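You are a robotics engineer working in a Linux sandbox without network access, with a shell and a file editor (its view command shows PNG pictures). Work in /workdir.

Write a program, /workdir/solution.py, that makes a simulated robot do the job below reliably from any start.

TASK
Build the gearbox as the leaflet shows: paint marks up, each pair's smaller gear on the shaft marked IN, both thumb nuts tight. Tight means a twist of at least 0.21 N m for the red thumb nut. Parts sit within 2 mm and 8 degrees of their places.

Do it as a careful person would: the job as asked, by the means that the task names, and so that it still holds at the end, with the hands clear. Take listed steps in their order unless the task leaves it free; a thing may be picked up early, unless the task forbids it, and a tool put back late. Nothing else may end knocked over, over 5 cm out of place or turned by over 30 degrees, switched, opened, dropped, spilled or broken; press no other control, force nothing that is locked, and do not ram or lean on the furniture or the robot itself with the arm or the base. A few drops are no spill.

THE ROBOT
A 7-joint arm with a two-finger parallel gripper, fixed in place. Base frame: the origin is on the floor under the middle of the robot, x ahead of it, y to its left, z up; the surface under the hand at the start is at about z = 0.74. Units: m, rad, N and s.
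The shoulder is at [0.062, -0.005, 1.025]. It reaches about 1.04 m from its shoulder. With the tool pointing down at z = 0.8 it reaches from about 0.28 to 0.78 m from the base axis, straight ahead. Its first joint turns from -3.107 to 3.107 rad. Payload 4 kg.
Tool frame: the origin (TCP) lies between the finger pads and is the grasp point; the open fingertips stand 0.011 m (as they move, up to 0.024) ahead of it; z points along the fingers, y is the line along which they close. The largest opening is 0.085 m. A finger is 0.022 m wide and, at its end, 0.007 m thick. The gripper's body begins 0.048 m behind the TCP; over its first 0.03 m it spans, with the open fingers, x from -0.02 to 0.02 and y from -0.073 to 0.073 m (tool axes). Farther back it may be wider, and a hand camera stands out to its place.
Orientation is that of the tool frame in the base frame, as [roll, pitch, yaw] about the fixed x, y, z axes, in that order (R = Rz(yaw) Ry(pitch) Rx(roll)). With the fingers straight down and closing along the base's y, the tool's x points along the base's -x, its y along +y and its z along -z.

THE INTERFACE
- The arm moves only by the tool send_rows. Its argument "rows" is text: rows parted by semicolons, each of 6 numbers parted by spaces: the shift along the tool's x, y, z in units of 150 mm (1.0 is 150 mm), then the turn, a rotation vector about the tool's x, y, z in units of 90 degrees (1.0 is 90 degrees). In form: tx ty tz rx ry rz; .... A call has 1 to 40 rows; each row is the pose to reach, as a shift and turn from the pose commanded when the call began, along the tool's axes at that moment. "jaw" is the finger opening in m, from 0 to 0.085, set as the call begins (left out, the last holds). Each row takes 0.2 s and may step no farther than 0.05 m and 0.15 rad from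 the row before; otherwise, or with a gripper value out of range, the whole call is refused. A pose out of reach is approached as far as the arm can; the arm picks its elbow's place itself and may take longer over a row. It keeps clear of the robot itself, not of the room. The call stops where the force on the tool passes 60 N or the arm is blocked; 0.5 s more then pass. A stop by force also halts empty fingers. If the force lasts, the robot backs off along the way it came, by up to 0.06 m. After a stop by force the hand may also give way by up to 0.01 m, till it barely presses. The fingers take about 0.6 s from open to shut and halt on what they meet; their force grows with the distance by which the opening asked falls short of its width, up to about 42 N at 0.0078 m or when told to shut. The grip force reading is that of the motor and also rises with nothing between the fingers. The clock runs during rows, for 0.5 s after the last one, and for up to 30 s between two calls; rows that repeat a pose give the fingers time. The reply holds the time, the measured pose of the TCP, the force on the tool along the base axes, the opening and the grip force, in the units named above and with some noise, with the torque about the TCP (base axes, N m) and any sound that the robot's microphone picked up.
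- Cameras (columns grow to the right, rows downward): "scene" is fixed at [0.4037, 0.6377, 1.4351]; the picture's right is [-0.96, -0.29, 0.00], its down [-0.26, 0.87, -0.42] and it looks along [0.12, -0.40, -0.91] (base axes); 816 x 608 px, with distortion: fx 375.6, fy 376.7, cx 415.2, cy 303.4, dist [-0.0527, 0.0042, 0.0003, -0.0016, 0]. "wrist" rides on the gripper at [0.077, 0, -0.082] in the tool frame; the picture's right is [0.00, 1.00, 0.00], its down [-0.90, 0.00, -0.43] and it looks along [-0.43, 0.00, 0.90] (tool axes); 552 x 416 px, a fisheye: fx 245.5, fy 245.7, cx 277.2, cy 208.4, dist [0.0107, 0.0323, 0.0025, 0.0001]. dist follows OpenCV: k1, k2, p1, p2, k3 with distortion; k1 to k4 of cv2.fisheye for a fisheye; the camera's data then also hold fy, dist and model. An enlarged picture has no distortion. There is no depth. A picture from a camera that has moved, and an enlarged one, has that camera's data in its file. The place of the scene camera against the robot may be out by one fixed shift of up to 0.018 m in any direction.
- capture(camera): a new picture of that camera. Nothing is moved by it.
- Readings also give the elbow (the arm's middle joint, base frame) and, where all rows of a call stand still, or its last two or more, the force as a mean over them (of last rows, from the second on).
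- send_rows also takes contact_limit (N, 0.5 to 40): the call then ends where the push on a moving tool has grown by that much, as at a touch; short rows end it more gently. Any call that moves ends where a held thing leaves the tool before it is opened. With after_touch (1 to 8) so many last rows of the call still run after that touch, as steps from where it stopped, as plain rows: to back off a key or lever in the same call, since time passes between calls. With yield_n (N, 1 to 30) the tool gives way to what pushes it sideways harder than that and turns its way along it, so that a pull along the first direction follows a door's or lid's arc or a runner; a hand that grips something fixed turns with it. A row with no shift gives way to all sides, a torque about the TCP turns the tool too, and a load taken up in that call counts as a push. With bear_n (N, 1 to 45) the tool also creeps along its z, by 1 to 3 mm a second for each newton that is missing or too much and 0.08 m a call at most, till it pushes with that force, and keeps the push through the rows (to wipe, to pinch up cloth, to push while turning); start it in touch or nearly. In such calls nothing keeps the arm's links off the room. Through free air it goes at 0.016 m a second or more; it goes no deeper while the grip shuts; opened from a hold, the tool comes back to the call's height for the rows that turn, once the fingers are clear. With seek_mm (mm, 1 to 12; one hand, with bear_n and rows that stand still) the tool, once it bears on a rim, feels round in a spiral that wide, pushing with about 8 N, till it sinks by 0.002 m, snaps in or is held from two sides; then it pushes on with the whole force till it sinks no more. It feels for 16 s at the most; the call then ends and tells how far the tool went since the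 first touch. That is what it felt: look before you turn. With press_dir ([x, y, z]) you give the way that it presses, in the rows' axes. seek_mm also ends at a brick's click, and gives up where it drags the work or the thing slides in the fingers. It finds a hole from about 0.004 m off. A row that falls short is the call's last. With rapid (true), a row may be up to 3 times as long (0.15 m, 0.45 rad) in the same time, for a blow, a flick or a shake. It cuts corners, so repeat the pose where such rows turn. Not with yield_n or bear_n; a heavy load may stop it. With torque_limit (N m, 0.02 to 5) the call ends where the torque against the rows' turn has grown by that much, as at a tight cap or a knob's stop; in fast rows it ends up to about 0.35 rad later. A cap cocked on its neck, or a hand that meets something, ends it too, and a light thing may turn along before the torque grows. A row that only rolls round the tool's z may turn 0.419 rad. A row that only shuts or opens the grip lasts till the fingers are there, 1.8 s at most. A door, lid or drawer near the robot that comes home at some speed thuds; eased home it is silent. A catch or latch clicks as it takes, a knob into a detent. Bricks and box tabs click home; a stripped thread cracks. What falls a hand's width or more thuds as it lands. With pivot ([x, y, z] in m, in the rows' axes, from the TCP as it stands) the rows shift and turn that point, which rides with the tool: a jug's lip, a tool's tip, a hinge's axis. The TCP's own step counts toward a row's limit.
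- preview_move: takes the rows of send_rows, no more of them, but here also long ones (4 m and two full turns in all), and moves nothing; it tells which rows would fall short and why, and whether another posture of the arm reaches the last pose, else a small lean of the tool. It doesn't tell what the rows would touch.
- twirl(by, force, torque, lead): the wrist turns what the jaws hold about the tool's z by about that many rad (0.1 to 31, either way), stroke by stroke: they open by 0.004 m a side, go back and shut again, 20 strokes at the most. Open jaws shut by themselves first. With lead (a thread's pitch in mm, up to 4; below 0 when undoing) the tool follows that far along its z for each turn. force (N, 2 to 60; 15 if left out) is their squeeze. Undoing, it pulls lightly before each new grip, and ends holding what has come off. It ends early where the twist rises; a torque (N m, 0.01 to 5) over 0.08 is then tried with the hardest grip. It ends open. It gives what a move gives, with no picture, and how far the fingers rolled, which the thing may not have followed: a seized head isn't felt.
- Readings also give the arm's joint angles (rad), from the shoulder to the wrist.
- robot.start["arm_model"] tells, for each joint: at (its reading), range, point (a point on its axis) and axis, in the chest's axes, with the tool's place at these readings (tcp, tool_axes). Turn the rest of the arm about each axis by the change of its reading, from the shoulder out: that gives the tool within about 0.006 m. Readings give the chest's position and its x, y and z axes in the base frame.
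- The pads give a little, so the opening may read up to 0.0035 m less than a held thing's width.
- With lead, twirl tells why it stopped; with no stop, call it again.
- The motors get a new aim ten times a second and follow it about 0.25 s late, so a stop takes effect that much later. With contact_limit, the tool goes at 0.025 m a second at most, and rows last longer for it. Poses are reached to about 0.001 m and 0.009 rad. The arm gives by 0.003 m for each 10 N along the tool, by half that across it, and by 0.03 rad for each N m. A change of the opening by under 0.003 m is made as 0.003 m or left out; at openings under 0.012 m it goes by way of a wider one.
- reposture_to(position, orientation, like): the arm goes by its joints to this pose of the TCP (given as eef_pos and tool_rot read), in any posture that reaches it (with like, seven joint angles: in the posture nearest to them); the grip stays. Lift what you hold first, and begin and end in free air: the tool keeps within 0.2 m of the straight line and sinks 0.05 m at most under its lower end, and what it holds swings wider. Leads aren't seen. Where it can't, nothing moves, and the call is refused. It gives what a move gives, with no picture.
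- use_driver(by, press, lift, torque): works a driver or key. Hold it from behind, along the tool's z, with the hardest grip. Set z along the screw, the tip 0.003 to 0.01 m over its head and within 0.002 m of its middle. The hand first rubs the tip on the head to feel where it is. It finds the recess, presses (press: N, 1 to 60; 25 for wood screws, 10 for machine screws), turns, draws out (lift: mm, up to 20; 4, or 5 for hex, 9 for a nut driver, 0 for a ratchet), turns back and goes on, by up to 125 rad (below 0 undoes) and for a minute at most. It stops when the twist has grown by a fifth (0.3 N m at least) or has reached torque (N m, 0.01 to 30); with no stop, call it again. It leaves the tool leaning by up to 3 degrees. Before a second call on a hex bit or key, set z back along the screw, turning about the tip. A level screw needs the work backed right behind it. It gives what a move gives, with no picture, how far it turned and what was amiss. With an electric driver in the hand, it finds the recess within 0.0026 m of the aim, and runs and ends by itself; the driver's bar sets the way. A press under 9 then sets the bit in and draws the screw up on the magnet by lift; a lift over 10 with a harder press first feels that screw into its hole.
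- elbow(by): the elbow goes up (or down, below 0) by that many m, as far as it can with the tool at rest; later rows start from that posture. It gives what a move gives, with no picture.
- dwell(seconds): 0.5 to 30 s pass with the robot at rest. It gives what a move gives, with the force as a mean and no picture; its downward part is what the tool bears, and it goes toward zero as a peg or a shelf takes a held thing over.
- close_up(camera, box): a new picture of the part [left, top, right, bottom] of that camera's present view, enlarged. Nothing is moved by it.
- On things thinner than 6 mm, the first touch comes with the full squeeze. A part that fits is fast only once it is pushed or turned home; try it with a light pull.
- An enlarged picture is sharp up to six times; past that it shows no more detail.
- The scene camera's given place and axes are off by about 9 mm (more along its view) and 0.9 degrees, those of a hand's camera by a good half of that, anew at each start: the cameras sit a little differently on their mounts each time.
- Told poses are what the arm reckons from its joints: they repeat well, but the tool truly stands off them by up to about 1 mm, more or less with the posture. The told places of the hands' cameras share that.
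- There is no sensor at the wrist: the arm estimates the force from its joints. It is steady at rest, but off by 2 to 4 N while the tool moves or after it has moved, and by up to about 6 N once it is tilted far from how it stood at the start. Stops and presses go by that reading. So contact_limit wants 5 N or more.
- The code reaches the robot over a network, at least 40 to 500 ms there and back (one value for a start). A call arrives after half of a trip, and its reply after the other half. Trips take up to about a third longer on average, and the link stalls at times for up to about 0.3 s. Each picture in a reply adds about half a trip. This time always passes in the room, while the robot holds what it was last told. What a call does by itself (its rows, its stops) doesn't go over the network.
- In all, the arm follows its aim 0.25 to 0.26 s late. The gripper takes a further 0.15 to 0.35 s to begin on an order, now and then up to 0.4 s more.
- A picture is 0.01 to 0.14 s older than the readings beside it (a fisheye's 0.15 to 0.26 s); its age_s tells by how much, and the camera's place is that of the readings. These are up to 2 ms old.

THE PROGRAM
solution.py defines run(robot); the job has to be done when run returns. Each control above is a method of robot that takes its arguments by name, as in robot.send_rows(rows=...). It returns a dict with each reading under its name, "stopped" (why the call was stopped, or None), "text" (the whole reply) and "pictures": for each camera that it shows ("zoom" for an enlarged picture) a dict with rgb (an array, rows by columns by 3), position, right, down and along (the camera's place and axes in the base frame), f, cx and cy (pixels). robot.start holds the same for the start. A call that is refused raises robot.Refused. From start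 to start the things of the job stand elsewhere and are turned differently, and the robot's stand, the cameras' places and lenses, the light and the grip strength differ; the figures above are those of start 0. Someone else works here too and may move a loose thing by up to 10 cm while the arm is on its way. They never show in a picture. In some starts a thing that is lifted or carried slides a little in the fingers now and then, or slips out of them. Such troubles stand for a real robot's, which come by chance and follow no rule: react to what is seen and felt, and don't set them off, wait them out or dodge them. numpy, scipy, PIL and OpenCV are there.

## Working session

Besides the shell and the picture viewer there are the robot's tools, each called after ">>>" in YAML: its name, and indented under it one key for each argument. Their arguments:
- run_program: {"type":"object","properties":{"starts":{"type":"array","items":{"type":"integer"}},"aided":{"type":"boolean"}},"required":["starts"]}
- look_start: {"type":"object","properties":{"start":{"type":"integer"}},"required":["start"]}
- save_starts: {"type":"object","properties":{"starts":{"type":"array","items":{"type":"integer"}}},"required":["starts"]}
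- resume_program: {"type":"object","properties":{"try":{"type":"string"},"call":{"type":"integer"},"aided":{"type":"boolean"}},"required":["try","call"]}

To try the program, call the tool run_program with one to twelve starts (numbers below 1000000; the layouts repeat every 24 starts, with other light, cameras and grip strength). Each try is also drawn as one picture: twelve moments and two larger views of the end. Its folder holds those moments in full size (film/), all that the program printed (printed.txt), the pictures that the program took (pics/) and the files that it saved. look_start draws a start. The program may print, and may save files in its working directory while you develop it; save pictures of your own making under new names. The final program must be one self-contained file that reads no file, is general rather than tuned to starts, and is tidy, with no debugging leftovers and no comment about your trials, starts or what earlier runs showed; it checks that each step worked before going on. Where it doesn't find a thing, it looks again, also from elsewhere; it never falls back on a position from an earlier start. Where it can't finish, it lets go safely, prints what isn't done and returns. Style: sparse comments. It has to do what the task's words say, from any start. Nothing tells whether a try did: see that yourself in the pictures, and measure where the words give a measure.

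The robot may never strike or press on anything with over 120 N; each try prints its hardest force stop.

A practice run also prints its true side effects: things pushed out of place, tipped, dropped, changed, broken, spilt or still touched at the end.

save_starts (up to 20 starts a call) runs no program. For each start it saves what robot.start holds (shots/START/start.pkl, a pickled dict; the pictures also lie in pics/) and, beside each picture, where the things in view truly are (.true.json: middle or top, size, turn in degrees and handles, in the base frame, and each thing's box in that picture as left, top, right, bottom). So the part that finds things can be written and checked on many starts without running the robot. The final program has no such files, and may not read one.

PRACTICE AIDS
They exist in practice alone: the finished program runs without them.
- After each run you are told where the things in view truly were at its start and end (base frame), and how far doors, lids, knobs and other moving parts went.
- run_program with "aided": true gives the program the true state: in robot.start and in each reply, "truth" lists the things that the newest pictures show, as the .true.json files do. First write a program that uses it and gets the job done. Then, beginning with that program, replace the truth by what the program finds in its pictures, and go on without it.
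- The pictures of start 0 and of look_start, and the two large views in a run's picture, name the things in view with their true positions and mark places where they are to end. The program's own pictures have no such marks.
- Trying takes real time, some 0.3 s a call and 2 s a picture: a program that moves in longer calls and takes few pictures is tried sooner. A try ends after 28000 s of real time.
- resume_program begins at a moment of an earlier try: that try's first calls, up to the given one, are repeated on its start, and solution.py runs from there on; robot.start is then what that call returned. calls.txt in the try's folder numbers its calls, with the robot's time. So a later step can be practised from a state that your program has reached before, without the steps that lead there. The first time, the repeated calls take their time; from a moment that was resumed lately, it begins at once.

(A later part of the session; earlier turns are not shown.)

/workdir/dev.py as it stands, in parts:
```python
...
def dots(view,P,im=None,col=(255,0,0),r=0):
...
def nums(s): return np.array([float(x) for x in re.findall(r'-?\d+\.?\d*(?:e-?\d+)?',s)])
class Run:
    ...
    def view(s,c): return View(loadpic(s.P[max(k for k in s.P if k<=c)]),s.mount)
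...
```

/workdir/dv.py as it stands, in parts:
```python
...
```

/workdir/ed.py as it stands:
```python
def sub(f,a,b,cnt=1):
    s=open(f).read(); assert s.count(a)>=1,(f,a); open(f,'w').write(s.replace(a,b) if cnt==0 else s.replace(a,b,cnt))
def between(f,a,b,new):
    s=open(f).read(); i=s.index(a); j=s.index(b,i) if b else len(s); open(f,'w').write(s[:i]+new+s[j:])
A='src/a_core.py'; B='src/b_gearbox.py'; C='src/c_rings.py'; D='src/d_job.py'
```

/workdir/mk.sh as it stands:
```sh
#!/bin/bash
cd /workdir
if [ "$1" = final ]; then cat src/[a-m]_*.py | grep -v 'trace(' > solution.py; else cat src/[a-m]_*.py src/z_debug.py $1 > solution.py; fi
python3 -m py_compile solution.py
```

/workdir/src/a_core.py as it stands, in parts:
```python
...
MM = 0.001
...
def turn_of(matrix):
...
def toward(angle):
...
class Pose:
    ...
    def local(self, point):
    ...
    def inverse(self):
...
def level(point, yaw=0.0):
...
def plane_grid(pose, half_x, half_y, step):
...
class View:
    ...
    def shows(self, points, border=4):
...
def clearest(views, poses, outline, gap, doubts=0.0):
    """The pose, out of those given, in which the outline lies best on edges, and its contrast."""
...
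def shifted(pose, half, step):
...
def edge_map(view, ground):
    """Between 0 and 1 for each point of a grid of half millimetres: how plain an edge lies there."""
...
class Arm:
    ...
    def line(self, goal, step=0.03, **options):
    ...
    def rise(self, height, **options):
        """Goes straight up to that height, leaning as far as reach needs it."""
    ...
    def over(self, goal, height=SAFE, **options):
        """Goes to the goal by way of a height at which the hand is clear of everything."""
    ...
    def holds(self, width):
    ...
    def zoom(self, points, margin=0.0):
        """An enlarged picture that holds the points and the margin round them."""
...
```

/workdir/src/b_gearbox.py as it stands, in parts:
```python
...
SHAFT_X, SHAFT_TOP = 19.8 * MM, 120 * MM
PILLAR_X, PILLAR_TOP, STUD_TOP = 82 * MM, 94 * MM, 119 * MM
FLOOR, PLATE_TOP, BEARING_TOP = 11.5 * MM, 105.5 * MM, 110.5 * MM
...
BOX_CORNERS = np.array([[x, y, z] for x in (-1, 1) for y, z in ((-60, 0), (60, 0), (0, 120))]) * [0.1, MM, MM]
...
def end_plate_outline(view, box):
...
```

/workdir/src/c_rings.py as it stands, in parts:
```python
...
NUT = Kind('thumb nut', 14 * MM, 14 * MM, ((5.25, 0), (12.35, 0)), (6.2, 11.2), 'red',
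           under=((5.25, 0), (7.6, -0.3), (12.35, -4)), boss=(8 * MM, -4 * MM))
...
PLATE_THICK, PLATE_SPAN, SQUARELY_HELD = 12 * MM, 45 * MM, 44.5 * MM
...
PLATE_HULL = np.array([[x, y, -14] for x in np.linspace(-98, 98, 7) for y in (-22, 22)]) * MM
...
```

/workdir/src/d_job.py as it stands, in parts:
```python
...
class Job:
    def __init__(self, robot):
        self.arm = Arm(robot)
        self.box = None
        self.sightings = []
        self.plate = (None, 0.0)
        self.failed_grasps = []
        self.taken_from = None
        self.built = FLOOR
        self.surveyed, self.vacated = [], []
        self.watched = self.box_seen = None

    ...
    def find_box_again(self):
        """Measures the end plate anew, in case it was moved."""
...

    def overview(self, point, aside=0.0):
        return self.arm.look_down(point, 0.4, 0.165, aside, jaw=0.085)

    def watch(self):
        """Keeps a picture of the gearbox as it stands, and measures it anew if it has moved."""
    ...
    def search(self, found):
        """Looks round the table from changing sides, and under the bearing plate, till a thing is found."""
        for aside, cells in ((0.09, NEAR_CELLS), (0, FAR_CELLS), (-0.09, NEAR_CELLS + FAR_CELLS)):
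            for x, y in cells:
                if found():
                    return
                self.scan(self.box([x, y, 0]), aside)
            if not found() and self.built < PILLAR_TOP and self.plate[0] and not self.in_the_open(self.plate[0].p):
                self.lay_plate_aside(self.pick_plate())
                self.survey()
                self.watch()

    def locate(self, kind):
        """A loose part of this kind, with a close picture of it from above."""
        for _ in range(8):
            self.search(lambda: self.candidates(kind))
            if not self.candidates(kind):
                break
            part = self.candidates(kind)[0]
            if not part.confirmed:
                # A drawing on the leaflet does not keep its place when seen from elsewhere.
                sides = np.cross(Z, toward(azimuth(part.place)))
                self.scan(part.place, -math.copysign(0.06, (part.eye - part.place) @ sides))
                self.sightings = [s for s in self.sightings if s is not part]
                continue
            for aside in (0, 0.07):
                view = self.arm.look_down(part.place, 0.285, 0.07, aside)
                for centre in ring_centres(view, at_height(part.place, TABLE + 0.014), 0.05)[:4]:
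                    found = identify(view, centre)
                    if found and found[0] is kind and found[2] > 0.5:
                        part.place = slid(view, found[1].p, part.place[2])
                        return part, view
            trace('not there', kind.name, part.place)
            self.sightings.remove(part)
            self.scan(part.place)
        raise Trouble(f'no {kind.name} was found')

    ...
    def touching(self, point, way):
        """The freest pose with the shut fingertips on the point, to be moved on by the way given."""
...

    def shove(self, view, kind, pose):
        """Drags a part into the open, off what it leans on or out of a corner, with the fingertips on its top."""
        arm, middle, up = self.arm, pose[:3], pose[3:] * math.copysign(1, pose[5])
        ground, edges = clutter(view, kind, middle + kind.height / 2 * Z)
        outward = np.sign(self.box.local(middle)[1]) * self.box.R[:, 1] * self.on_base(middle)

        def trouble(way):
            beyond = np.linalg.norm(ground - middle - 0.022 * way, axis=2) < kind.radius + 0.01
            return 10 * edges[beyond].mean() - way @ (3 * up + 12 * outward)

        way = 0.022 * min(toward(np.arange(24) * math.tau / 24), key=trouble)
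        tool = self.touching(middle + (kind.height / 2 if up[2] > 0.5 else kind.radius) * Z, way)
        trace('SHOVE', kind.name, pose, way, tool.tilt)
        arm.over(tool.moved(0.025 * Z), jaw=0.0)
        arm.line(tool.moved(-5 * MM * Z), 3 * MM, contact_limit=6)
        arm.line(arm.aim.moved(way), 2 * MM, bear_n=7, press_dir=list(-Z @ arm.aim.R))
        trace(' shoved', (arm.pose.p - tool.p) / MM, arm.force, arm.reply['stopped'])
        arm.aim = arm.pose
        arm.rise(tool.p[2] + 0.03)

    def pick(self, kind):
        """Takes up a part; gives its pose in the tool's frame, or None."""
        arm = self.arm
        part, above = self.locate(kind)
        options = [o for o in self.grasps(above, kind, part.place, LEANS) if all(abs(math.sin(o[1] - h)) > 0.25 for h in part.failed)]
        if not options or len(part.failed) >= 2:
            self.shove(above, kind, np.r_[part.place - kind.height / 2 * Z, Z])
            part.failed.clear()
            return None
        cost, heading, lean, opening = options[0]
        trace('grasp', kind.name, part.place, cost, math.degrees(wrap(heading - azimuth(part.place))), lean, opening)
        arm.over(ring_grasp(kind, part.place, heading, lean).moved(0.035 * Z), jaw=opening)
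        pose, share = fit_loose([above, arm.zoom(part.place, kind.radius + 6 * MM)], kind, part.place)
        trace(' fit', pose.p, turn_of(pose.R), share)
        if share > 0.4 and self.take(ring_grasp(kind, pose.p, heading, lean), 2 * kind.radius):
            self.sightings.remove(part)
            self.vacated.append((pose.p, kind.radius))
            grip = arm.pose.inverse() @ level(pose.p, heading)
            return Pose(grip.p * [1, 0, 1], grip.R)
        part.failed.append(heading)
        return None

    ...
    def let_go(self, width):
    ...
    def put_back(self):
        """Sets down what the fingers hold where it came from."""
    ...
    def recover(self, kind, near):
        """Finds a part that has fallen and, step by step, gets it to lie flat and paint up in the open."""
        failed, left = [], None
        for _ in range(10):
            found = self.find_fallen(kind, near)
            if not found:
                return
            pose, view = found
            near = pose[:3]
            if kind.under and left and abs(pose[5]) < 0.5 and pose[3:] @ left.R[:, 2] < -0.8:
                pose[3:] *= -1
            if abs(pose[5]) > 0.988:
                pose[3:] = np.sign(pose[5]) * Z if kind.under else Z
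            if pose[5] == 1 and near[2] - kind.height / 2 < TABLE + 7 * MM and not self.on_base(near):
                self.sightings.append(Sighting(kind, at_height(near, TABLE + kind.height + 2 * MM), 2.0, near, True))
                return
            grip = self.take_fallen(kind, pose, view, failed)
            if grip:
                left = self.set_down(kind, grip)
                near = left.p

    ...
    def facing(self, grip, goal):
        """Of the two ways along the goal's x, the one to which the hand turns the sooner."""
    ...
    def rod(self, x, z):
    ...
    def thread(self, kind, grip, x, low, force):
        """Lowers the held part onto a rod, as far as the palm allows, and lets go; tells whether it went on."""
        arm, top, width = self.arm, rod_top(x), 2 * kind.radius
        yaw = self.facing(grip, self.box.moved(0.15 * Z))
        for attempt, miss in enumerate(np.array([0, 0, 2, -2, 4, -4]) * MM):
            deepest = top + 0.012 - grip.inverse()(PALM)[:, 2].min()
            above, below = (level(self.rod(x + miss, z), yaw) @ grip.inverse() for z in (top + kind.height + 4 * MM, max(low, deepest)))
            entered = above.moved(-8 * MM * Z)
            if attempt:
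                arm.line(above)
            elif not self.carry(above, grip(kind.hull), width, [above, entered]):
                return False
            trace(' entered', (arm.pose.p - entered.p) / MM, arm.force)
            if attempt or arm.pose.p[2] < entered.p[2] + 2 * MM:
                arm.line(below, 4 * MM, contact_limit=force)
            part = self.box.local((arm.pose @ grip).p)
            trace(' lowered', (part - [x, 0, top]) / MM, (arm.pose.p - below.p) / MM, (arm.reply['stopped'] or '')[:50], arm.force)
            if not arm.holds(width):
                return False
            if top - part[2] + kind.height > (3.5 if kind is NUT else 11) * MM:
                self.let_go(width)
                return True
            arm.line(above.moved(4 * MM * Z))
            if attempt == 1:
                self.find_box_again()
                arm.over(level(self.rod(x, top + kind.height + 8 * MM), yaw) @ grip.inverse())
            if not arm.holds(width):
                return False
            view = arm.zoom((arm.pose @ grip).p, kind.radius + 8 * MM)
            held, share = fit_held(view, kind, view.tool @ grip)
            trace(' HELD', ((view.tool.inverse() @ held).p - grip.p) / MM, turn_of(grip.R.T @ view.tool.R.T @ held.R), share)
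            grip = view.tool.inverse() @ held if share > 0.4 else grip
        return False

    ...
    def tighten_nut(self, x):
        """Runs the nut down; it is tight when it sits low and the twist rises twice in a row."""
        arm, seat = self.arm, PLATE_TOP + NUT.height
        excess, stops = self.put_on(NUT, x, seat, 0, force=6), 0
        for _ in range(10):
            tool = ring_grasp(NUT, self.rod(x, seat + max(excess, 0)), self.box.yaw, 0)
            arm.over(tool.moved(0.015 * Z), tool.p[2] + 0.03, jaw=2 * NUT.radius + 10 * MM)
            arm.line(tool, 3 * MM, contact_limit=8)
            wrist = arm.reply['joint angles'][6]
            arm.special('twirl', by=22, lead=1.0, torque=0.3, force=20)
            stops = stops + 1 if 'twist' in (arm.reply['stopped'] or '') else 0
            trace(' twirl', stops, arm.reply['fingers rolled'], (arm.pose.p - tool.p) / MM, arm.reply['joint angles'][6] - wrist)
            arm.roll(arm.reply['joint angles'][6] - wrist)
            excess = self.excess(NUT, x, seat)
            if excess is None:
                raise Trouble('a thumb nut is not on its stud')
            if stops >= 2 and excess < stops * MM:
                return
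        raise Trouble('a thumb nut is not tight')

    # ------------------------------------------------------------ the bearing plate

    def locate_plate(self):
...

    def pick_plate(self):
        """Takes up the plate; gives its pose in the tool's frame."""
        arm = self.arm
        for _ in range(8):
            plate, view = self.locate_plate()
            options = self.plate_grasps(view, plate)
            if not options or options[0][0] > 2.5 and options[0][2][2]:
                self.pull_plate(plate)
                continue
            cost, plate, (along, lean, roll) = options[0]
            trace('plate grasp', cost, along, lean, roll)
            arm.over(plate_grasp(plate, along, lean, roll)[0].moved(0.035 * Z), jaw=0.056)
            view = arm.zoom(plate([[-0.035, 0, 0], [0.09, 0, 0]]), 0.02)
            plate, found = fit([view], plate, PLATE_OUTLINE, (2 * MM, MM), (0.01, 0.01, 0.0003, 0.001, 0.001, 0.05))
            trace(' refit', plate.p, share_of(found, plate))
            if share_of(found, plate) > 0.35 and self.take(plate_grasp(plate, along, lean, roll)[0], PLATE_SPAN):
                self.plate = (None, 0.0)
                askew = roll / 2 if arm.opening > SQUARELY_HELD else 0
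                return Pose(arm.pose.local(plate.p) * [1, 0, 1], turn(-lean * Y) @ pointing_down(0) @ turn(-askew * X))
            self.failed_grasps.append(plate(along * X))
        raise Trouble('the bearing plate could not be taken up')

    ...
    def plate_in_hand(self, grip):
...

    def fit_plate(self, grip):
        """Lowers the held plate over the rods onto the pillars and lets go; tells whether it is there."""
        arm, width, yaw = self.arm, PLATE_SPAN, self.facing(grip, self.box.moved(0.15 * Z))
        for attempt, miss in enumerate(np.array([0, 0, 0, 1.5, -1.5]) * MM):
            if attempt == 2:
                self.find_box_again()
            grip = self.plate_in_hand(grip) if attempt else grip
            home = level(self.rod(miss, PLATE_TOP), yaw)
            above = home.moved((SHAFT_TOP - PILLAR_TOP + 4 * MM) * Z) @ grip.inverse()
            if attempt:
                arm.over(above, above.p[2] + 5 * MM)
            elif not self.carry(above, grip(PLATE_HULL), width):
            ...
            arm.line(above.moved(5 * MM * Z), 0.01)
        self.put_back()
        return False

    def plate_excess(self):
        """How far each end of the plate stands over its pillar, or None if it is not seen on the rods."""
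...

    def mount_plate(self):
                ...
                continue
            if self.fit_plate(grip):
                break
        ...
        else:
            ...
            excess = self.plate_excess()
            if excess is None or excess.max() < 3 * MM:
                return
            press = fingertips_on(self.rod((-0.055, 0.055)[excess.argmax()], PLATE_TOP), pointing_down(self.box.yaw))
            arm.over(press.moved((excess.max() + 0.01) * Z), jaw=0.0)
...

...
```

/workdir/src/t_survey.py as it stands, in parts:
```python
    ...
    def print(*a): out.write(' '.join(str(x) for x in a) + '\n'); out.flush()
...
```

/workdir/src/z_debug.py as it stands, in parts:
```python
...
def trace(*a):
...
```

>>> run_program:
  starts: [63,65]

```text
start 63: the program ran to its end; ended at 1123 s after 420 calls; force stops 0; side effects: none; picture: runs/039_start63/film.png
truly, at the start (base frame, m): gearbox end plate middle [0.621, 0.367, 0.806], turned -52.0 degrees; bronze bush middle [0.667, 0.115, 0.748], turned -41.0 degrees; bronze bush middle [0.734, 0.196, 0.748], turned -25.0 degrees; small red marked gear middle [0.285, 0.588, 0.75], turned -141.0 degrees; large red marked gear middle [0.376, 0.659, 0.75], turned -45.0 degrees; small yellow marked gear middle [0.256, 0.424, 0.746], turned 18.0 degrees; large yellow marked gear middle [0.445, 0.474, 0.75], turned -45.0 degrees; small green marked gear middle [0.396, 0.41, 0.75], turned -45.0 degrees; large green marked gear middle [0.187, 0.592, 0.746], turned 31.0 degrees; small blue marked gear middle [0.203, 0.503, 0.746], turned 142.0 degrees; large blue marked gear middle [0.423, 0.603, 0.75], turned 134.0 degrees; white marked gear middle [0.3, 0.485, 0.75],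 turned 42.0 degrees; white marked gear middle [0.532, 0.535, 0.75], turned -142.0 degrees; black spacer middle [0.712, 0.075, 0.75], turned -41.0 degrees; black spacer middle [0.888, 0.117, 0.75], turned 45.0 degrees; bearing plate middle [0.857, 0.216, 0.76], turned -37.0 degrees
truly, at the end (base frame, m): gearbox end plate middle [0.621, 0.367, 0.806], turned -52.0 degrees; large red marked gear middle [0.633, 0.351, 0.779], turned -9.0 degrees; large yellow marked gear middle [0.633, 0.351, 0.791], turned -52.0 degrees; large green marked gear middle [0.633, 0.351, 0.803], turned 23.0 degrees; large blue marked gear middle [0.633, 0.351, 0.815], turned 128.0 degrees; bearing plate middle [0.62, 0.367, 0.852], turned -52.0 degrees; small ball bearing middle [0.608, 0.382, 0.857], turned -52.0 degrees; small ball bearing middle [0.633, 0.351, 0.857], turned -97.0 degrees; red thumb nut middle [0.671, 0.302, 0.865], turned -90.0 degrees; red thumb nut middle [0.57, 0.431, 0.865], turned 13.0 degrees; blue gearbox tray middle [0.787, 0.115, 0.747], turned -41.0 degrees; gearbox leaflet middle [0.729, 0.616, 0.873], turned -45.0 degrees

start 65: the program ran to its end; ended at 1139 s after 395 calls; force stops 0; side effects: none; picture: runs/039_start65/film.png
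truly, at the start (base frame, m): gearbox end plate middle [0.556, 0.371, 0.806], turned -43.0 degrees; bronze bush middle [0.598, 0.138, 0.748], turned -45.0 degrees; bronze bush middle [0.81, 0.007, 0.744], turned -150.0 degrees; small red marked gear middle [0.177, 0.52, 0.75], turned 4.0 degrees; large red marked gear middle [0.333, 0.648, 0.75], turned 117.0 degrees; small yellow marked gear middle [0.201, 0.421, 0.746], turned -95.0 degrees; large yellow marked gear middle [0.375, 0.474, 0.75], turned -45.0 degrees; small green marked gear middle [0.325, 0.41, 0.75], turned -45.0 degrees; large green marked gear middle [0.261, 0.593, 0.75], turned -42.0 degrees; small blue marked gear middle [0.105, 0.58, 0.746], turned -148.0 degrees; large blue marked gear middle [0.418, 0.699, 0.746], turned -37.0 degrees; white marked gear middle [0.311, 0.538, 0.75], turned -45.0 degrees; white marked gear middle [0.457, 0.512, 0.75], turned 126.0 degrees; black spacer middle [0.64, 0.096, 0.75], turned -45.0 degrees; black spacer middle [0.78, 0.108, 0.75], turned 47.0 degrees; bearing plate middle [0.838, 0.232, 0.757], turned -122.0 degrees
truly, at the end (base frame, m): gearbox end plate middle [0.556, 0.371, 0.806], turned -43.0 degrees; large red marked gear middle [0.571, 0.357, 0.779], turned 14.0 degrees; large yellow marked gear middle [0.571, 0.357, 0.791], turned -46.0 degrees; large green marked gear middle [0.571, 0.357, 0.803], turned -34.0 degrees; large blue marked gear middle [0.571, 0.357, 0.815], turned -134.0 degrees; bearing plate middle [0.557, 0.371, 0.852], turned -43.0 degrees; small ball bearing middle [0.571, 0.357, 0.857], turned -55.0 degrees; small ball bearing middle [0.542, 0.384, 0.857], turned 101.0 degrees; red thumb nut middle [0.496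, 0.427, 0.865], turned -79.0 degrees; red thumb nut middle [0.616, 0.315, 0.865], turned 87.0 degrees; gearbox leaflet middle [0.725, 0.561, 0.873], turned -46.0 degrees; blue gearbox tray middle [0.718, 0.131, 0.747], turned -45.0 degrees
```

```bash
cd /workdir && cat > d15.py <<'E'
from dev import *
ims=[]; rng=np.random.default_rng(0)
def sc(v,box):
    outline=end_plate_outline(v,box)
    outline=outline[v.shows(box(outline[:,0]))]
    return clearest([v],shifted(box,MM,MM),outline,MM)[1]
for d in ('039_start63','039_start65'):
    r=Run(d); row=[]
    for l in r.lines:
        if 'CHECK' in l:
            n=nums(l); v=r.view(int(n[0])); box=level(n[2:5],n[5])
            neg=[sc(v,level(box.p+rng.uniform(.015,.1)*toward(rng.uniform(0,7)),box.yaw+rng.uniform(-.25,.25))) for _ in range(40)]
            row.append(f'{n[1]*1000:.0f}:{sc(v,box):.2f}/{max(neg):.2f}')
            if d.endswith('63'): ims.append(cv2.resize(dots(v,box(end_plate_outline(v,box)[:,0]),r=2),(230,230),interpolation=cv2.INTER_AREA))
    print(' '.join(row))
while len(ims)%6: ims.append(0*ims[0])
cv2.imwrite('tmp/m.png',np.vstack([np.hstack(ims[i:i+6]) for i in range(0,len(ims),6)])[...,::-1])
E
python3 d15.py
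```

```text
20:0.73/0.19 20:0.56/0.11 29:0.47/0.17 58:0.67/0.15 32:0.74/0.30 54:0.63/0.28 36:0.45/0.14 50:0.67/0.12 40:0.72/0.20 47:0.67/0.23 43:0.48/0.21 43:0.56/0.17 19:0.75/0.23 19:0.57/0.12 45:0.45/0.26 28:0.65/0.15 28:0.44/0.15 28:0.62/0.19 28:0.31/0.13
20:0.75/0.27 20:0.48/0.25 29:0.78/0.20 58:0.47/0.25 32:0.72/0.25 54:0.67/0.27 36:0.42/0.18 50:0.68/0.23 40:0.42/0.16 47:0.35/0.14 43:0.49/0.36 43:0.68/0.36 19:0.71/0.31 19:0.69/0.40 45:0.42/0.16 28:0.63/0.17 28:0.53/0.23 28:0.64/0.22 28:0.37/0.13
```

View /workdir/tmp/m.png

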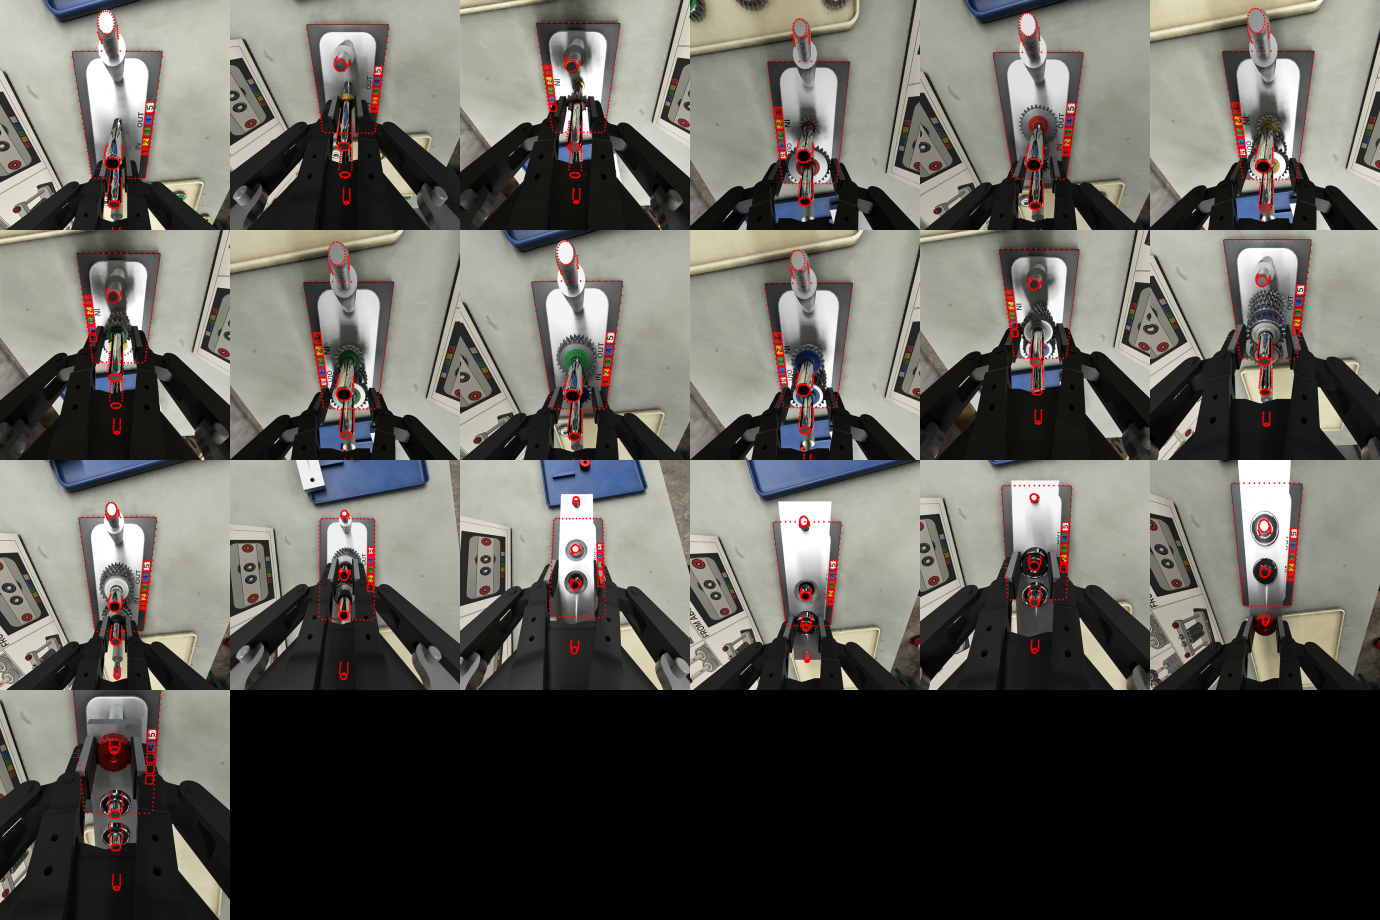

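```bash
cd /workdir && cat > p.py <<'E'
from ed import *
sub(D,'''    def overview(self, point, aside=0.0):''','''    def box_has_moved(self):
        view = self.arm.zoom(self.box(BOX_CORNERS))
        outline = end_plate_outline(view, self.box)
        _, score = clearest([view], shifted(self.box, MM, MM), outline[view.shows(self.box(outline[:, 0]))], MM)
        trace(' box seen', score)
        return score < 0.25

    def overview(self, point, aside=0.0):''')
sub(D,'''        yaw = self.facing(grip, self.box.moved(0.15 * Z))
        for attempt, miss in enumerate(np.array([0, 0, 2, -2, 4, -4]) * MM):
            deepest''','''        measured = False
        for attempt, miss in enumerate(np.array([0, 0, 2, -2, 4, -4]) * MM):
            yaw = self.facing(grip, self.box.moved(0.15 * Z))
            deepest''')
sub(D,'''            if top - part[2] + kind.height > (3.5 if kind is NUT else 11) * MM:
                self.let_go(width)
                return True
            arm.line(above.moved(4 * MM * Z))
            if attempt == 1:
                self.find_box_again()
''','''            moved = not measured and self.box_has_moved()
            if not moved and top - part[2] + kind.height > (3.5 if kind is NUT else 11) * MM:
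                self.let_go(width)
                return True
            arm.line(above.moved(4 * MM * Z))
            if moved or attempt == 1 and not measured:
                self.find_box_again()
                measured = True
''')
between(D,"        arm, width, yaw = self.arm, PLATE_SPAN, self.facing(","        self.put_back()\n        return False",'''        arm, measured = self.arm, False
        for attempt, miss in enumerate(np.array([0, 0, 0, 1.5, -1.5]) * MM):
            home = level(self.rod(miss, PLATE_TOP), self.facing(grip, self.box.moved(0.15 * Z)))
            above = home.moved((SHAFT_TOP - PILLAR_TOP + 4 * MM) * Z) @ grip.inverse()
            if attempt:
                arm.over(above, above.p[2] + 5 * MM)
            elif not self.carry(above, grip(PLATE_HULL), PLATE_SPAN):
                return False
            arm.line(home.moved(-2 * MM * Z) @ grip.inverse(), 3 * MM, contact_limit=12)
            trace(' lowered', home.local((arm.pose @ grip).p) / MM, turn_of(home.R.T @ (arm.pose @ grip).R), (arm.reply['stopped'] or '')[:50], arm.force)
            if not arm.holds(PLATE_SPAN):
                return False
            moved = not measured and self.box_has_moved()
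            if not moved and home.local((arm.pose @ grip).p)[2] < 6 * MM:
                self.let_go(PLATE_SPAN)
                return True
            arm.line(above.moved(5 * MM * Z), 0.01)
            if moved or attempt == 1 and not measured:
                self.find_box_again()
                measured = True
            if not arm.holds(PLATE_SPAN):
                return False
            grip = self.plate_in_hand(grip)
''')
E
python3 p.py && cat > src/t_x.py <<'E'


_carry = Job.carry
_n = [0]
_rng = np.random.default_rng()
def carry(self, goal, load, width, then=()):
    return _carry(self, goal, load, width, then)
def fake(self):
    self.box = level(self.box.p + _rng.uniform(0.03, 0.08) * toward(_rng.uniform(0, 7)), self.box.yaw + _rng.uniform(-0.3, 0.3))
    trace('DROP fake move', self.box.p, self.box.yaw)
_thread, _fit = Job.thread, Job.fit_plate
def thread(self, *a):
    _n[0] += 1
    if _n[0] in (1, 4, 9, 15, 18): fake(self)
    return _thread(self, *a)
def fit_plate(self, *a):
    fake(self)
    return _fit(self, *a)
Job.thread, Job.fit_plate = thread, fit_plate
E
./mk.sh src/t_x.py
```

```text
(no output)
```

>>> run_program:
  starts: [58,59]
  aided: true

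```text
start 58: the program ran to its end; ended at 1083 s after 542 calls; force stops 0; side effects: none; picture: runs/040_start58/film.png
truly, at the start (base frame, m): gearbox end plate middle [0.476, 0.358, 0.806], turned -38.0 degrees; bronze bush middle [0.527, 0.138, 0.748], turned -45.0 degrees; bronze bush middle [0.573, 0.184, 0.748], turned -45.0 degrees; small red marked gear middle [0.099, 0.44, 0.746], turned 37.0 degrees; large red marked gear middle [0.33, 0.715, 0.746], turned 61.0 degrees; small yellow marked gear middle [0.017, 0.562, 0.746], turned 47.0 degrees; large yellow marked gear middle [0.304, 0.474, 0.75], turned -45.0 degrees; small green marked gear middle [0.254, 0.41, 0.75], turned -45.0 degrees; large green marked gear middle [0.119, 0.583, 0.75], turned 156.0 degrees; small blue marked gear middle [0.18, 0.463, 0.75], turned 82.0 degrees; large blue marked gear middle [0.267, 0.612, 0.75], turned -82.0 degrees; white marked gear middle [0.046, 0.5, 0.746], turned -80.0 degrees; white marked gear middle [0.362, 0.532, 0.75], turned -45.0 degrees; black spacer middle [0.569, 0.096, 0.75], turned -45.0 degrees; black spacer middle [0.695, 0.063, 0.75], turned -175.0 degrees; bearing plate middle [0.7, 0.184, 0.758], turned -45.0 degrees
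truly, at the end (base frame, m): gearbox end plate middle [0.475, 0.357, 0.806], turned -37.0 degrees; large red marked gear middle [0.491, 0.345, 0.779], turned -20.0 degrees; small yellow marked gear middle [0.459, 0.369, 0.791], turned 26.0 degrees; large yellow marked gear middle [0.491, 0.345, 0.791], turned -26.0 degrees; small green marked gear middle [0.459, 0.369, 0.803], turned -41.0 degrees; large green marked gear middle [0.491, 0.345, 0.803], turned 169.0 degrees; small blue marked gear middle [0.46, 0.369, 0.815], turned 25.0 degrees; large blue marked gear middle [0.491, 0.345, 0.815], turned -80.0 degrees; white marked gear middle [0.491, 0.345, 0.827], turned -130.0 degrees; white marked gear middle [0.459, 0.369, 0.827], turned -32.0 degrees; black spacer middle [0.491, 0.345, 0.839], turned -59.0 degrees; black spacer middle [0.46, 0.369, 0.839], turned -180.0 degrees; bearing plate middle [0.519, 0.28, 0.77], turned -21.0 degrees; small ball bearing middle [0.436, 0.248, 0.746], turned -25.0 degrees; small ball bearing middle [0.628, 0.149, 0.75], turned 164.0 degrees; red thumb nut middle [0.655, 0.009, 0.751], turned -45.0 degrees
Not done: a part lies where the hand cannot get at it

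start 59: the program ran to its end; ended at 1014 s after 468 calls; force stops 0; side effects: none; picture: runs/040_start59/film.png
truly, at the start (base frame, m): gearbox end plate middle [0.551, 0.302, 0.806], turned -48.0 degrees; bronze bush middle [0.597, 0.067, 0.748], turned -45.0 degrees; bronze bush middle [0.672, 0.141, 0.748], turned 150.0 degrees; small red marked gear middle [0.2, 0.43, 0.75], turned -50.0 degrees; large red marked gear middle [0.432, 0.579, 0.746], turned -111.0 degrees; small yellow marked gear middle [0.244, 0.516, 0.75], turned -31.0 degrees; large yellow marked gear middle [0.373, 0.405, 0.75], turned -48.0 degrees; small green marked gear middle [0.32, 0.345, 0.75], turned -48.0 degrees; large green marked gear middle [0.113, 0.444, 0.746], turned 92.0 degrees; small blue marked gear middle [0.168, 0.512, 0.75], turned 106.0 degrees; large blue marked gear middle [0.374, 0.527, 0.75], turned -48.0 degrees; white marked gear middle [0.299, 0.463, 0.75], turned 45.0 degrees; white marked gear middle [0.434, 0.46, 0.75], turned -48.0 degrees; black spacer middle [0.64, 0.025, 0.75], turned -45.0 degrees; black spacer middle [0.779, 0.047, 0.75], turned 43.0 degrees; bearing plate middle [0.803, 0.183, 0.758], turned -127.0 degrees
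truly, at the end (base frame, m): gearbox end plate middle [0.656, 0.135, 0.806], turned -33.0 degrees; small red marked gear middle [0.64, 0.146, 0.779], turned -115.0 degrees; large red marked gear middle [0.673, 0.125, 0.779], turned 49.0 degrees; small yellow marked gear middle [0.64, 0.146, 0.791], turned 157.0 degrees; large yellow marked gear middle [0.673, 0.125, 0.791], turned -58.0 degrees; small green marked gear middle [0.64, 0.146, 0.803], turned -57.0 degrees; large green marked gear middle [0.673, 0.125, 0.803], turned 47.0 degrees; small blue marked gear middle [0.64, 0.146, 0.815], turned -60.0 degrees; large blue marked gear middle [0.673, 0.125, 0.815], turned -63.0 degrees; white marked gear middle [0.673, 0.125, 0.827], turned 27.0 degrees; white marked gear middle [0.64, 0.146, 0.827], turned 144.0 degrees; black spacer middle [0.64, 0.146, 0.839], turned -55.0 degrees; black spacer middle [0.673, 0.124, 0.839], turned -10.0 degrees; bearing plate middle [0.874, 0.13, 0.746], turned -34.0 degrees; small ball bearing middle [0.815, -0.122, 0.75], turned -34.0 degrees; small ball bearing middle [0.958, -0.142, 0.746], turned -19.0 degrees
Not done: the bearing plate could not be taken up
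```

```bash
cd /workdir && for s in 58 59; do echo == $s; grep -A8 "DROP" runs/040_start$s/out.txt | grep -vE "route|grasp|POSTURE|fit|^--|watch" | sed 's/stopped in row.*by/STOPPED/' | cut -c1-130 | head -60; done
```

```text
== 58
[52] DROP fake move [0.4554 0.3879 0.7525] -0.5558
[53]  entered [ 0.0955  0.2822 -1.0458] [0.5 0.2 0.9]
[54]  lowered [  0.2  -0.1 -53. ] [ 0.0955 -0.1178 -0.1356]  [ 0.8 -0.1  0.7]
[55]  box seen 0.1327
[64]  box again [ 33.5 -15.1   0. ] -0.09958 0.7199 0.8324
[66]  HELD [-0.5174  0.192  -0.2991] [0. 0. 0.] 0.8125
[67]  entered [-0.2 -0.2  7.3] [ 0.5 -0.8  0.2]
[68]  lowered [  0.9   0.2 -52.3] [ 0.8032 -0.3674  0.2644]  [0.5 0.4 0.8]
[112] DROP fake move [0.4585 0.3103 0.7525] -0.4687
[113]  entered [0.8701 0.0045 1.2109] [-0.5 -0.5 -0.9]
[114]  lowered [  2.1  -1.6 -10.7] [ 1.2 -2.4 30.7] STOPPED [-1.9 -2.6 -1.2]
[115]  box seen 0.105
[124]  box again [-6.6 48.8  0. ] -0.1763 0.7202 0.8184
[126]  HELD [0.2772 0.124  0.2417] [0. 0. 0.] 0.8646
[127]  entered [0.7 0.8 8.3] [ 0.5  0.8 -0.4]
[128]  lowered [ -0.1   0.3 -42. ] [ 0.0994  0.3813 -0.4491]  [ 0.7  0.  -1.1]
[214] DROP fake move [0.4408 0.2948 0.7525] -0.5845
[215]  entered [ 0.2545 -0.7788 -0.109 ] [ 0.2 -0.9 -1. ]
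[216]  lowered [ -0.1  -0.9 -49. ] [-0.6455 -0.6788 -0.2369]  [ 2.2 -1.1  0.1]
[217]  box seen 0.04423
[226]  box again [-5.9 70.5  0. ] -0.06029 0.7213 0.8259
[228]  HELD [-0.0381  0.1575 -0.1154] [0. 0. 0.] 0.7292
[229]  entered [-0.2 -0.   7.4] [ 0.6 -0.4  0.2]
[230]  lowered [  0.1   0.5 -48.9] [ 0.403   0.3872 -0.2369]  [-0.5 -1.1  0.1]
[319] DROP fake move [0.5101 0.3207 0.7525] -0.636
[321]  lowered [-1.   0.4 26. ] [0.0036 0.007  0.001 ] STOPPED [ 2.3 -0.5 -1.4]
[322]  box seen 0.07615
[326]  held [ 0.0663  0.0183 -0.1371] [-0.0012  0.0094  0.0021] 0.8124 0.9439
[328]  lowered [ 0.6  0.1 26.4] [ 0.0004 -0.0046 -0.0009] STOPPED [ 0.6 -0.8 -2.2]
[330]  held [-0.0098  0.0196 -0.1009] [ 0.0007  0.0096 -0.0005] 0.7609 0.9388
[332]  lowered [ 0.7  0.1 26.5] [-0.0021  0.002  -0.0014] STOPPED [ 1.8 -0.8 -2.4]
[334]  held [ 0.0277  0.0068 -0.0514] [ 0.0019  0.0066 -0.0001] 0.7722 0.9337
[357] DROP fake move [0.5193 0.2789 0.7525] -0.3361
[359]  lowered [-0.5  0.5 -2. ] [-0.0006 -0.004   0.0031]  [-2.2  0.2 -0.5]
[360]  box seen 0.1227
[369]  box again [-69.   58.7   0. ] -0.2357 0.3507 0.1508
[370]  held [0.2885 0.0897 0.4633] [-0.0013 -0.0032  0.0036] 0.7589 0.8571
[372]  lowered [ 0.   0.  -2.1] [-0.0019 -0.0012  0.0007]  [ 2.2 -0.7 -2.3]
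[375]  plate seat [-0.2  1.7  1.4] [-0.0523  0.1015  0.0006] 0.1735
[390] DROP fake move [0.4694 0.2697 0.7525] -0.3198
[391]  entered [-0.286  -0.333   0.3598] [0.6 0.3 0.1]
[392]  lowered [-0.0025 -0.0274 -0.9396] [ 0.014  -0.033   0.5598]  [2.3 0.  0.2]
[393]  box seen 0.02321
[398]  HELD [0.4045 0.2094 0.2634] [0. 0. 0.] 0.7292
[399]  entered [-0.1 -0.3  8.2] [ 1.5 -2.1  0.1]
[400]  lowered [ 0.1 -0.1 -1.7] [ 0.0328 -0.1587 -0.2032]  [ 0.9 -0.1  0.8]
[403]  seat ball bearing [-0.  -0.6 12. ] 0.01125 [167.8 167.1 158.1]
== 59
[51] DROP fake move [0.5189 0.2916 0.7526] -0.907
[52]  entered [-0.1287  0.427   0.0816] [-1.9 -0.2  0.2]
[53]  lowered [ -0.5   0.2 -38.8] [-0.2  0.4 14.1] stopped in row 15: the force on the tool changed b [-4.7  0.8  3.8]
[54]  box seen 0.02879
[63]  box again [12.1 31.6  0. ] 0.07035 0.7349 0.851
[65]  HELD [ 0.111   0.0164 -0.2463] [0. 0. 0.] 0.8438
[66]  entered [0.1 0.1 7.3] [-3.9 -1.   0.5]
[67]  lowered [  0.1   0.3 -52.7] [ 0.3908  0.1301 -0.0425]  [-1.4  0.   0.7]
[109] DROP fake move [0.6184 0.3108 0.7526] -1.006
[110] STOP send_rows stopped in row 12: the held thing left the tool; the commanded pose is now the measured one
[111] LOST large red gear [0.516  0.291  0.8362] [-38.2 -97.1  83.6] 0.0472
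[114]  fresh [0.1892 0.1668 0.1441 0.1423 0.1418]
[120] FALLEN large red gear [0.4509 0.3611 0.758 ] 0.6329 [ 0.4423  0.3665  0.7558  0.2291 -0.2674  0.936 ] [-141.4 -119.     3.2]
[123]  down [-0.35    0.4336 -0.047 ] None [-1.1  0.   1. ]
[124]  shut 0.0573 35 [-1.1  0.   1.3]
[248] DROP fake move [0.7073 0.0822 0.7526] -0.7318
[249]  entered [0.3 0.4 2.6] [ 0.  -0.8  1.5]
[249]  lowered [ 0.   0.5 10.6] [ 0.3  0.4 57.1]  [ 0.  -0.8  1.5]
[250]  box seen 0.08537
[259]  box again [-73.1   4.1   0. ] 0.1482 0.7294 0.8222
[261]  HELD [ 0.4582 -0.0199  0.2779] [0. 0. 0.] 0.9479
[262]  entered [ 0.  -0.4  7.6] [-1.3  0.4 -0.8]
[263]  lowered [  0.5  -0.1 -46.6] [ 0.3405 -0.3044  0.2374]  [ 0.  -0.8  0.8]
[366] DROP fake move [0.7009 0.169  0.7526] -0.5148
[367]  entered [0.1865 0.4133 0.2844] [-1.2 -0.3 -0.2]
[368]  lowered [  0.6  -0.1 -25.9] [ 0.4865 -0.2867 -0.4156]  [-2.4 -0.1  0.7]
[369]  box seen 0.1123
[378]  box again [-21.8 -50.1   0. ] -0.04974 0.7338 0.8417
[380]  HELD [-0.0869 -0.0059  0.1126] [0. 0. 0.] 0.7917
[381]  entered [0.4 0.5 8.1] [-1.8  0.  -0.2]
[382]  lowered [ -0.3  -0.2 -25.6] [-0.3979  0.0179 -0.1558]  [0.1 2.3 0.8]
```

```bash
cd /workdir && sed -n '/^\[120\] FALLEN/,/^\[248\]/p' runs/040_start59/out.txt | grep -E "box|set down|FALLEN|watch|STOP|LOST|lowered|SHOVE" | cut -c1-120 | head -24; echo; sed -n '/^\[382\]/,$p' runs/040_start59/out.txt | grep -vE "route|POSTURE" | cut -c1-120 | head -24
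```

```text
[120] FALLEN large red gear [0.4509 0.3611 0.758 ] 0.6329 [ 0.4423  0.3665  0.7558  0.2291 -0.2674  0.936 ] [-141.4 -119
[127]  set down 0.3593 [-6.1 10.4 26.8] 0.0573 [1.056, 0.908, 0.737, 1.648, -0.276, 0.806, -1.499] stopped in row 2: the
[137] FALLEN large red gear [0.5174 0.1966 0.758 ] 0.5532 [ 0.5089  0.1947  0.7583 -0.4349  0.0471  0.8993] [  39.4 -154
[144]  set down -0.4474 [-3.6 21.1 42.5] 0.0573 [0.464, 0.798, 0.492, 1.681, -0.906, 1.018, -0.597] stopped in row 3: th
[154] FALLEN large red gear [0.5239 0.2006 0.758 ] 0.6279 [ 0.5227  0.202   0.746  -0.0042 -0.0167  0.9999] [  40.6 -139
[163]  lowered [  0.4   0.2 -45.7] [ 0.4107 -0.2485 -0.7626]  [-0.2 -0.4 -0.4]
[164]  box seen 0.07115
[173]  box again [169.  -63.3   0. ] 0.4217 0.5607 0.8259
[177]  lowered [  0.2  -0.1 -45. ] [ 0.0959 -0.1892 -0.0626]  [ 1.8 -1.6 -2.8]
[182]  watch [ 0.0329 -0.1325  0.    ] 0.000506 0.8012
[190]  box again [ 0.1975 -0.0738  0.    ] 0.0002112 0.737 0.8324
[192]  watch [-0.2455 -0.1607  0.    ] 0.0006387 0.8012
[203]  lowered [ -0.4  -0.5 -48.8] [-0.5311 -0.2403  0.5775]  [-1.   2.   1.5]
[204]  box seen 0.6734
[209]  watch [-0.2113  0.0337  0.    ] 0.000395 0.7952
[220]  lowered [ -0.1  -0.3 -46.6] [-0.3297 -0.1828 -0.2629]  [-1.3  0.8  0.7]
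[221]  box seen 0.4334
[226]  watch [-0.2733 -0.1041  0.    ] 0.0007741 0.8072
[235]  lowered [  0.3  -0.  -49.1] [ 0.2053 -0.2366 -0.3032]  [-0.9 -0.3 -0.5]
[236]  box seen 0.6612
[241]  watch [-0.1335  0.0243  0.    ] 0.0005319 0.8193

[382]  lowered [ -0.3  -0.2 -25.6] [-0.3979  0.0179 -0.1558]  [0.1 2.3 0.8]
[385]  seat black spacer [ 0.2577 -0.3059  1.    ] 0.6428 [17.8 18.  21.2]
[387]  watch [-0.1835 -0.1138  0.    ] 0.0002503 0.8253
[395]  box again [ 0.1285 -0.0743  0.    ] 1.063e-05 0.7382 0.8007
[397]  watch [-0.2761 -0.2146  0.    ] 0.0005635 0.8072
[407] plate [0.8893 0.1335 0.7617] [ 0.0734  0.0762 -0.0028] 104.9 0.8673 0.9949
[407]  touching 1.459
[409] PULL plate [ 0.3575  0.5564 -0.2039] 0.6
[410]  pulled [-57.5 -14.8  -0.1] [-0.5 -0.2 -0.7]
[415] plate [0.8709 0.1281 0.7611] [ 0.1607  0.0558 -0.0045] 128.8 0.888 0.9694
[415]  touching 0.8494
[417] PULL plate [-0.1978 -0.3228 -0.5458] 0.6
[418]  pulled [-46.8 -37.3   0.9] [0.3 0.6 0.6]
[423] plate [0.8735 0.1294 0.7526] [-0.004  -0.0002 -0.    ] 146.2 0.7841 1
[423] plate grasp 2.01 0 0.55 0
[425]  refit [0.8735 0.1296 0.7524] 0.7857
[427]  down [0.2 0.3 9.4] stop [-2.4  1.   1.2]
[431] plate [0.8735 0.1295 0.7521] [-0.0076 -0.0007 -0.    ] 146.2 0.9596 1
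[431] plate grasp 2.524 -0.02 0.45 0
[433]  refit [0.8735 0.1292 0.7523] 0.7602
[435]  down [-0.1  0.1  9.4] stop [-3.7 -1.1  2.2]
[439] plate [0.8738 0.1294 0.7522] [-0.0087  0.0003  0.    ] 146.2 0.9706 0.9974
[439] plate grasp 2.65 0.02 0.6 0
[441]  refit [0.8737 0.1296 0.7523] 0.7602
```

```bash
cd /workdir && python3 pc.py 3 400 040_start59 407 423 425 && cat > p.py <<'E'
from ed import *
between(D,"        way = 0.022 * min(toward(np.arange(24)","    def pick(self, kind):",'''        way = 0.022 * min(toward(np.arange(24) * math.tau / 24), key=trouble)
        trace('SHOVE', kind.name, pose, way)
        self.drag(middle + (kind.height / 2 if up[2] > 0.5 else kind.radius) * Z, way, 7)

''')
sub(D,'''    def shove(self, view, kind, pose):
        """Drags a part into the open, off what it leans on or out of a corner, with the fingertips on its top."""
        arm, middle, up = self.arm, pose[:3],''','''    def drag(self, point, way, force):
        """Draws a thing along with the fingertips on its top."""
        arm, tool = self.arm, self.touching(point, way)
        arm.over(tool.moved(0.025 * Z), jaw=0.0)
        arm.line(tool.moved(-5 * MM * Z), 3 * MM, contact_limit=6)
        arm.line(arm.aim.moved(way), 2 * MM, bear_n=force, press_dir=list(-Z @ arm.aim.R))
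        trace(' shoved', (arm.pose.p - tool.p) / MM, arm.force, arm.reply['stopped'])
        arm.aim = arm.pose
        arm.rise(tool.p[2] + 0.03)

    def shove(self, view, kind, pose):
        """Drags a part into the open, off what it leans on or out of a corner."""
        middle, up = pose[:3],''')
sub(D,'''    def pick_plate(self):''','''    def free_plate(self, view, plate):
        """Drags the plate sideways, off what lies close beside it."""
        way = min((side * 0.025 * toward(plate.yaw + math.pi / 2) for side in (-1, 1)),
                  key=lambda way: edge_map(view, plane_grid(plate.moved(1.7 * way - 6 * MM * Z), 0.09, 0.017, MM / 2)).mean())
        trace('SHOVE plate', way)
        self.drag(plate.p, way, 14)
        self.failed_grasps.clear()

    def pick_plate(self):''')
sub(D,'''        for _ in range(8):
            plate, view = self.locate_plate()
''','''        for _ in range(10):
            plate, view = self.locate_plate()
            if len(self.failed_grasps) >= 2:
                self.free_plate(view, plate)
                continue
''')
sub(D,'''                self.plate = (None, 0.0)
                askew''','''                self.plate, self.failed_grasps = (None, 0.0), []
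                askew''')
sub(D,"if not options or options[0][0] > 2.5 and options[0][2][2]:","if not options or options[0][0] > 2.5 and abs(options[0][2][2]) > 0.12:")
between(D,"        arm, measured = self.arm, False\n        for attempt, miss in enumerate(np.array([0, 0, 0, 1.5","            above = home.moved((SHAFT_TOP",'''        arm, yaw = self.arm, self.facing(grip, self.box.moved(0.15 * Z))
        for attempt, miss in enumerate(np.array([0, 0, 1.5, -1.5]) * MM):
            home = level(self.rod(miss, PLATE_TOP), yaw)
''')
between(D,'''            moved = not measured and self.box_has_moved()
            if not moved and home.local''','''    def plate_excess(self):''','''            moved = doubtful and self.box_has_moved()
            if not moved and home.local((arm.pose @ grip).p)[2] < 6 * MM:
                self.let_go(PLATE_SPAN)
                return True
            arm.line(above.moved(5 * MM * Z), 0.01)
            if moved or not arm.holds(PLATE_SPAN):
                break
            grip = self.plate_in_hand(grip)
        self.put_back()
        return False

''')
sub(D,"    def fit_plate(self, grip):","    def fit_plate(self, grip, doubtful):")
sub(D,'''        self.watch()
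        for _ in range(6):
            grip = self.pick_plate()''','''        for attempt in range(6):
            self.watch()
            grip = self.pick_plate()''')
sub(D,"if self.fit_plate(grip):","if self.fit_plate(grip, doubtful=attempt < 3):")
sub(D,'''        failed, left = [], None
''','''        failed, left = [], None
        self.overview(self.watched[0])
        if self.box_has_moved():
            self.find_box_again()
''')
sub(D,'''            if excess is None or excess.max() < 3 * MM:
                return
''','''            if excess is None:
                self.watch()
                excess = self.plate_excess()
            if excess is None:
                break
            if excess.max() < 3 * MM:
                return
''')
E
python3 p.py; grep -h "plate seat" runs/0[123]*/out.txt | awk '{print $NF}' | sort -n | head -8 | tr '\n' ' '; grep -n "^42[0-4] " runs/040_start59/calls.txt
```

```text
0.352 0.75 0.7551 0.7908 0.8622 0.8673 0.8724 0.8827 420:420 920.6 s send_rows
421:421 921.0 s close_up
422:422 923.8 s send_rows
423:423 924.2 s close_up
424:424 929.0 s send_rows
```

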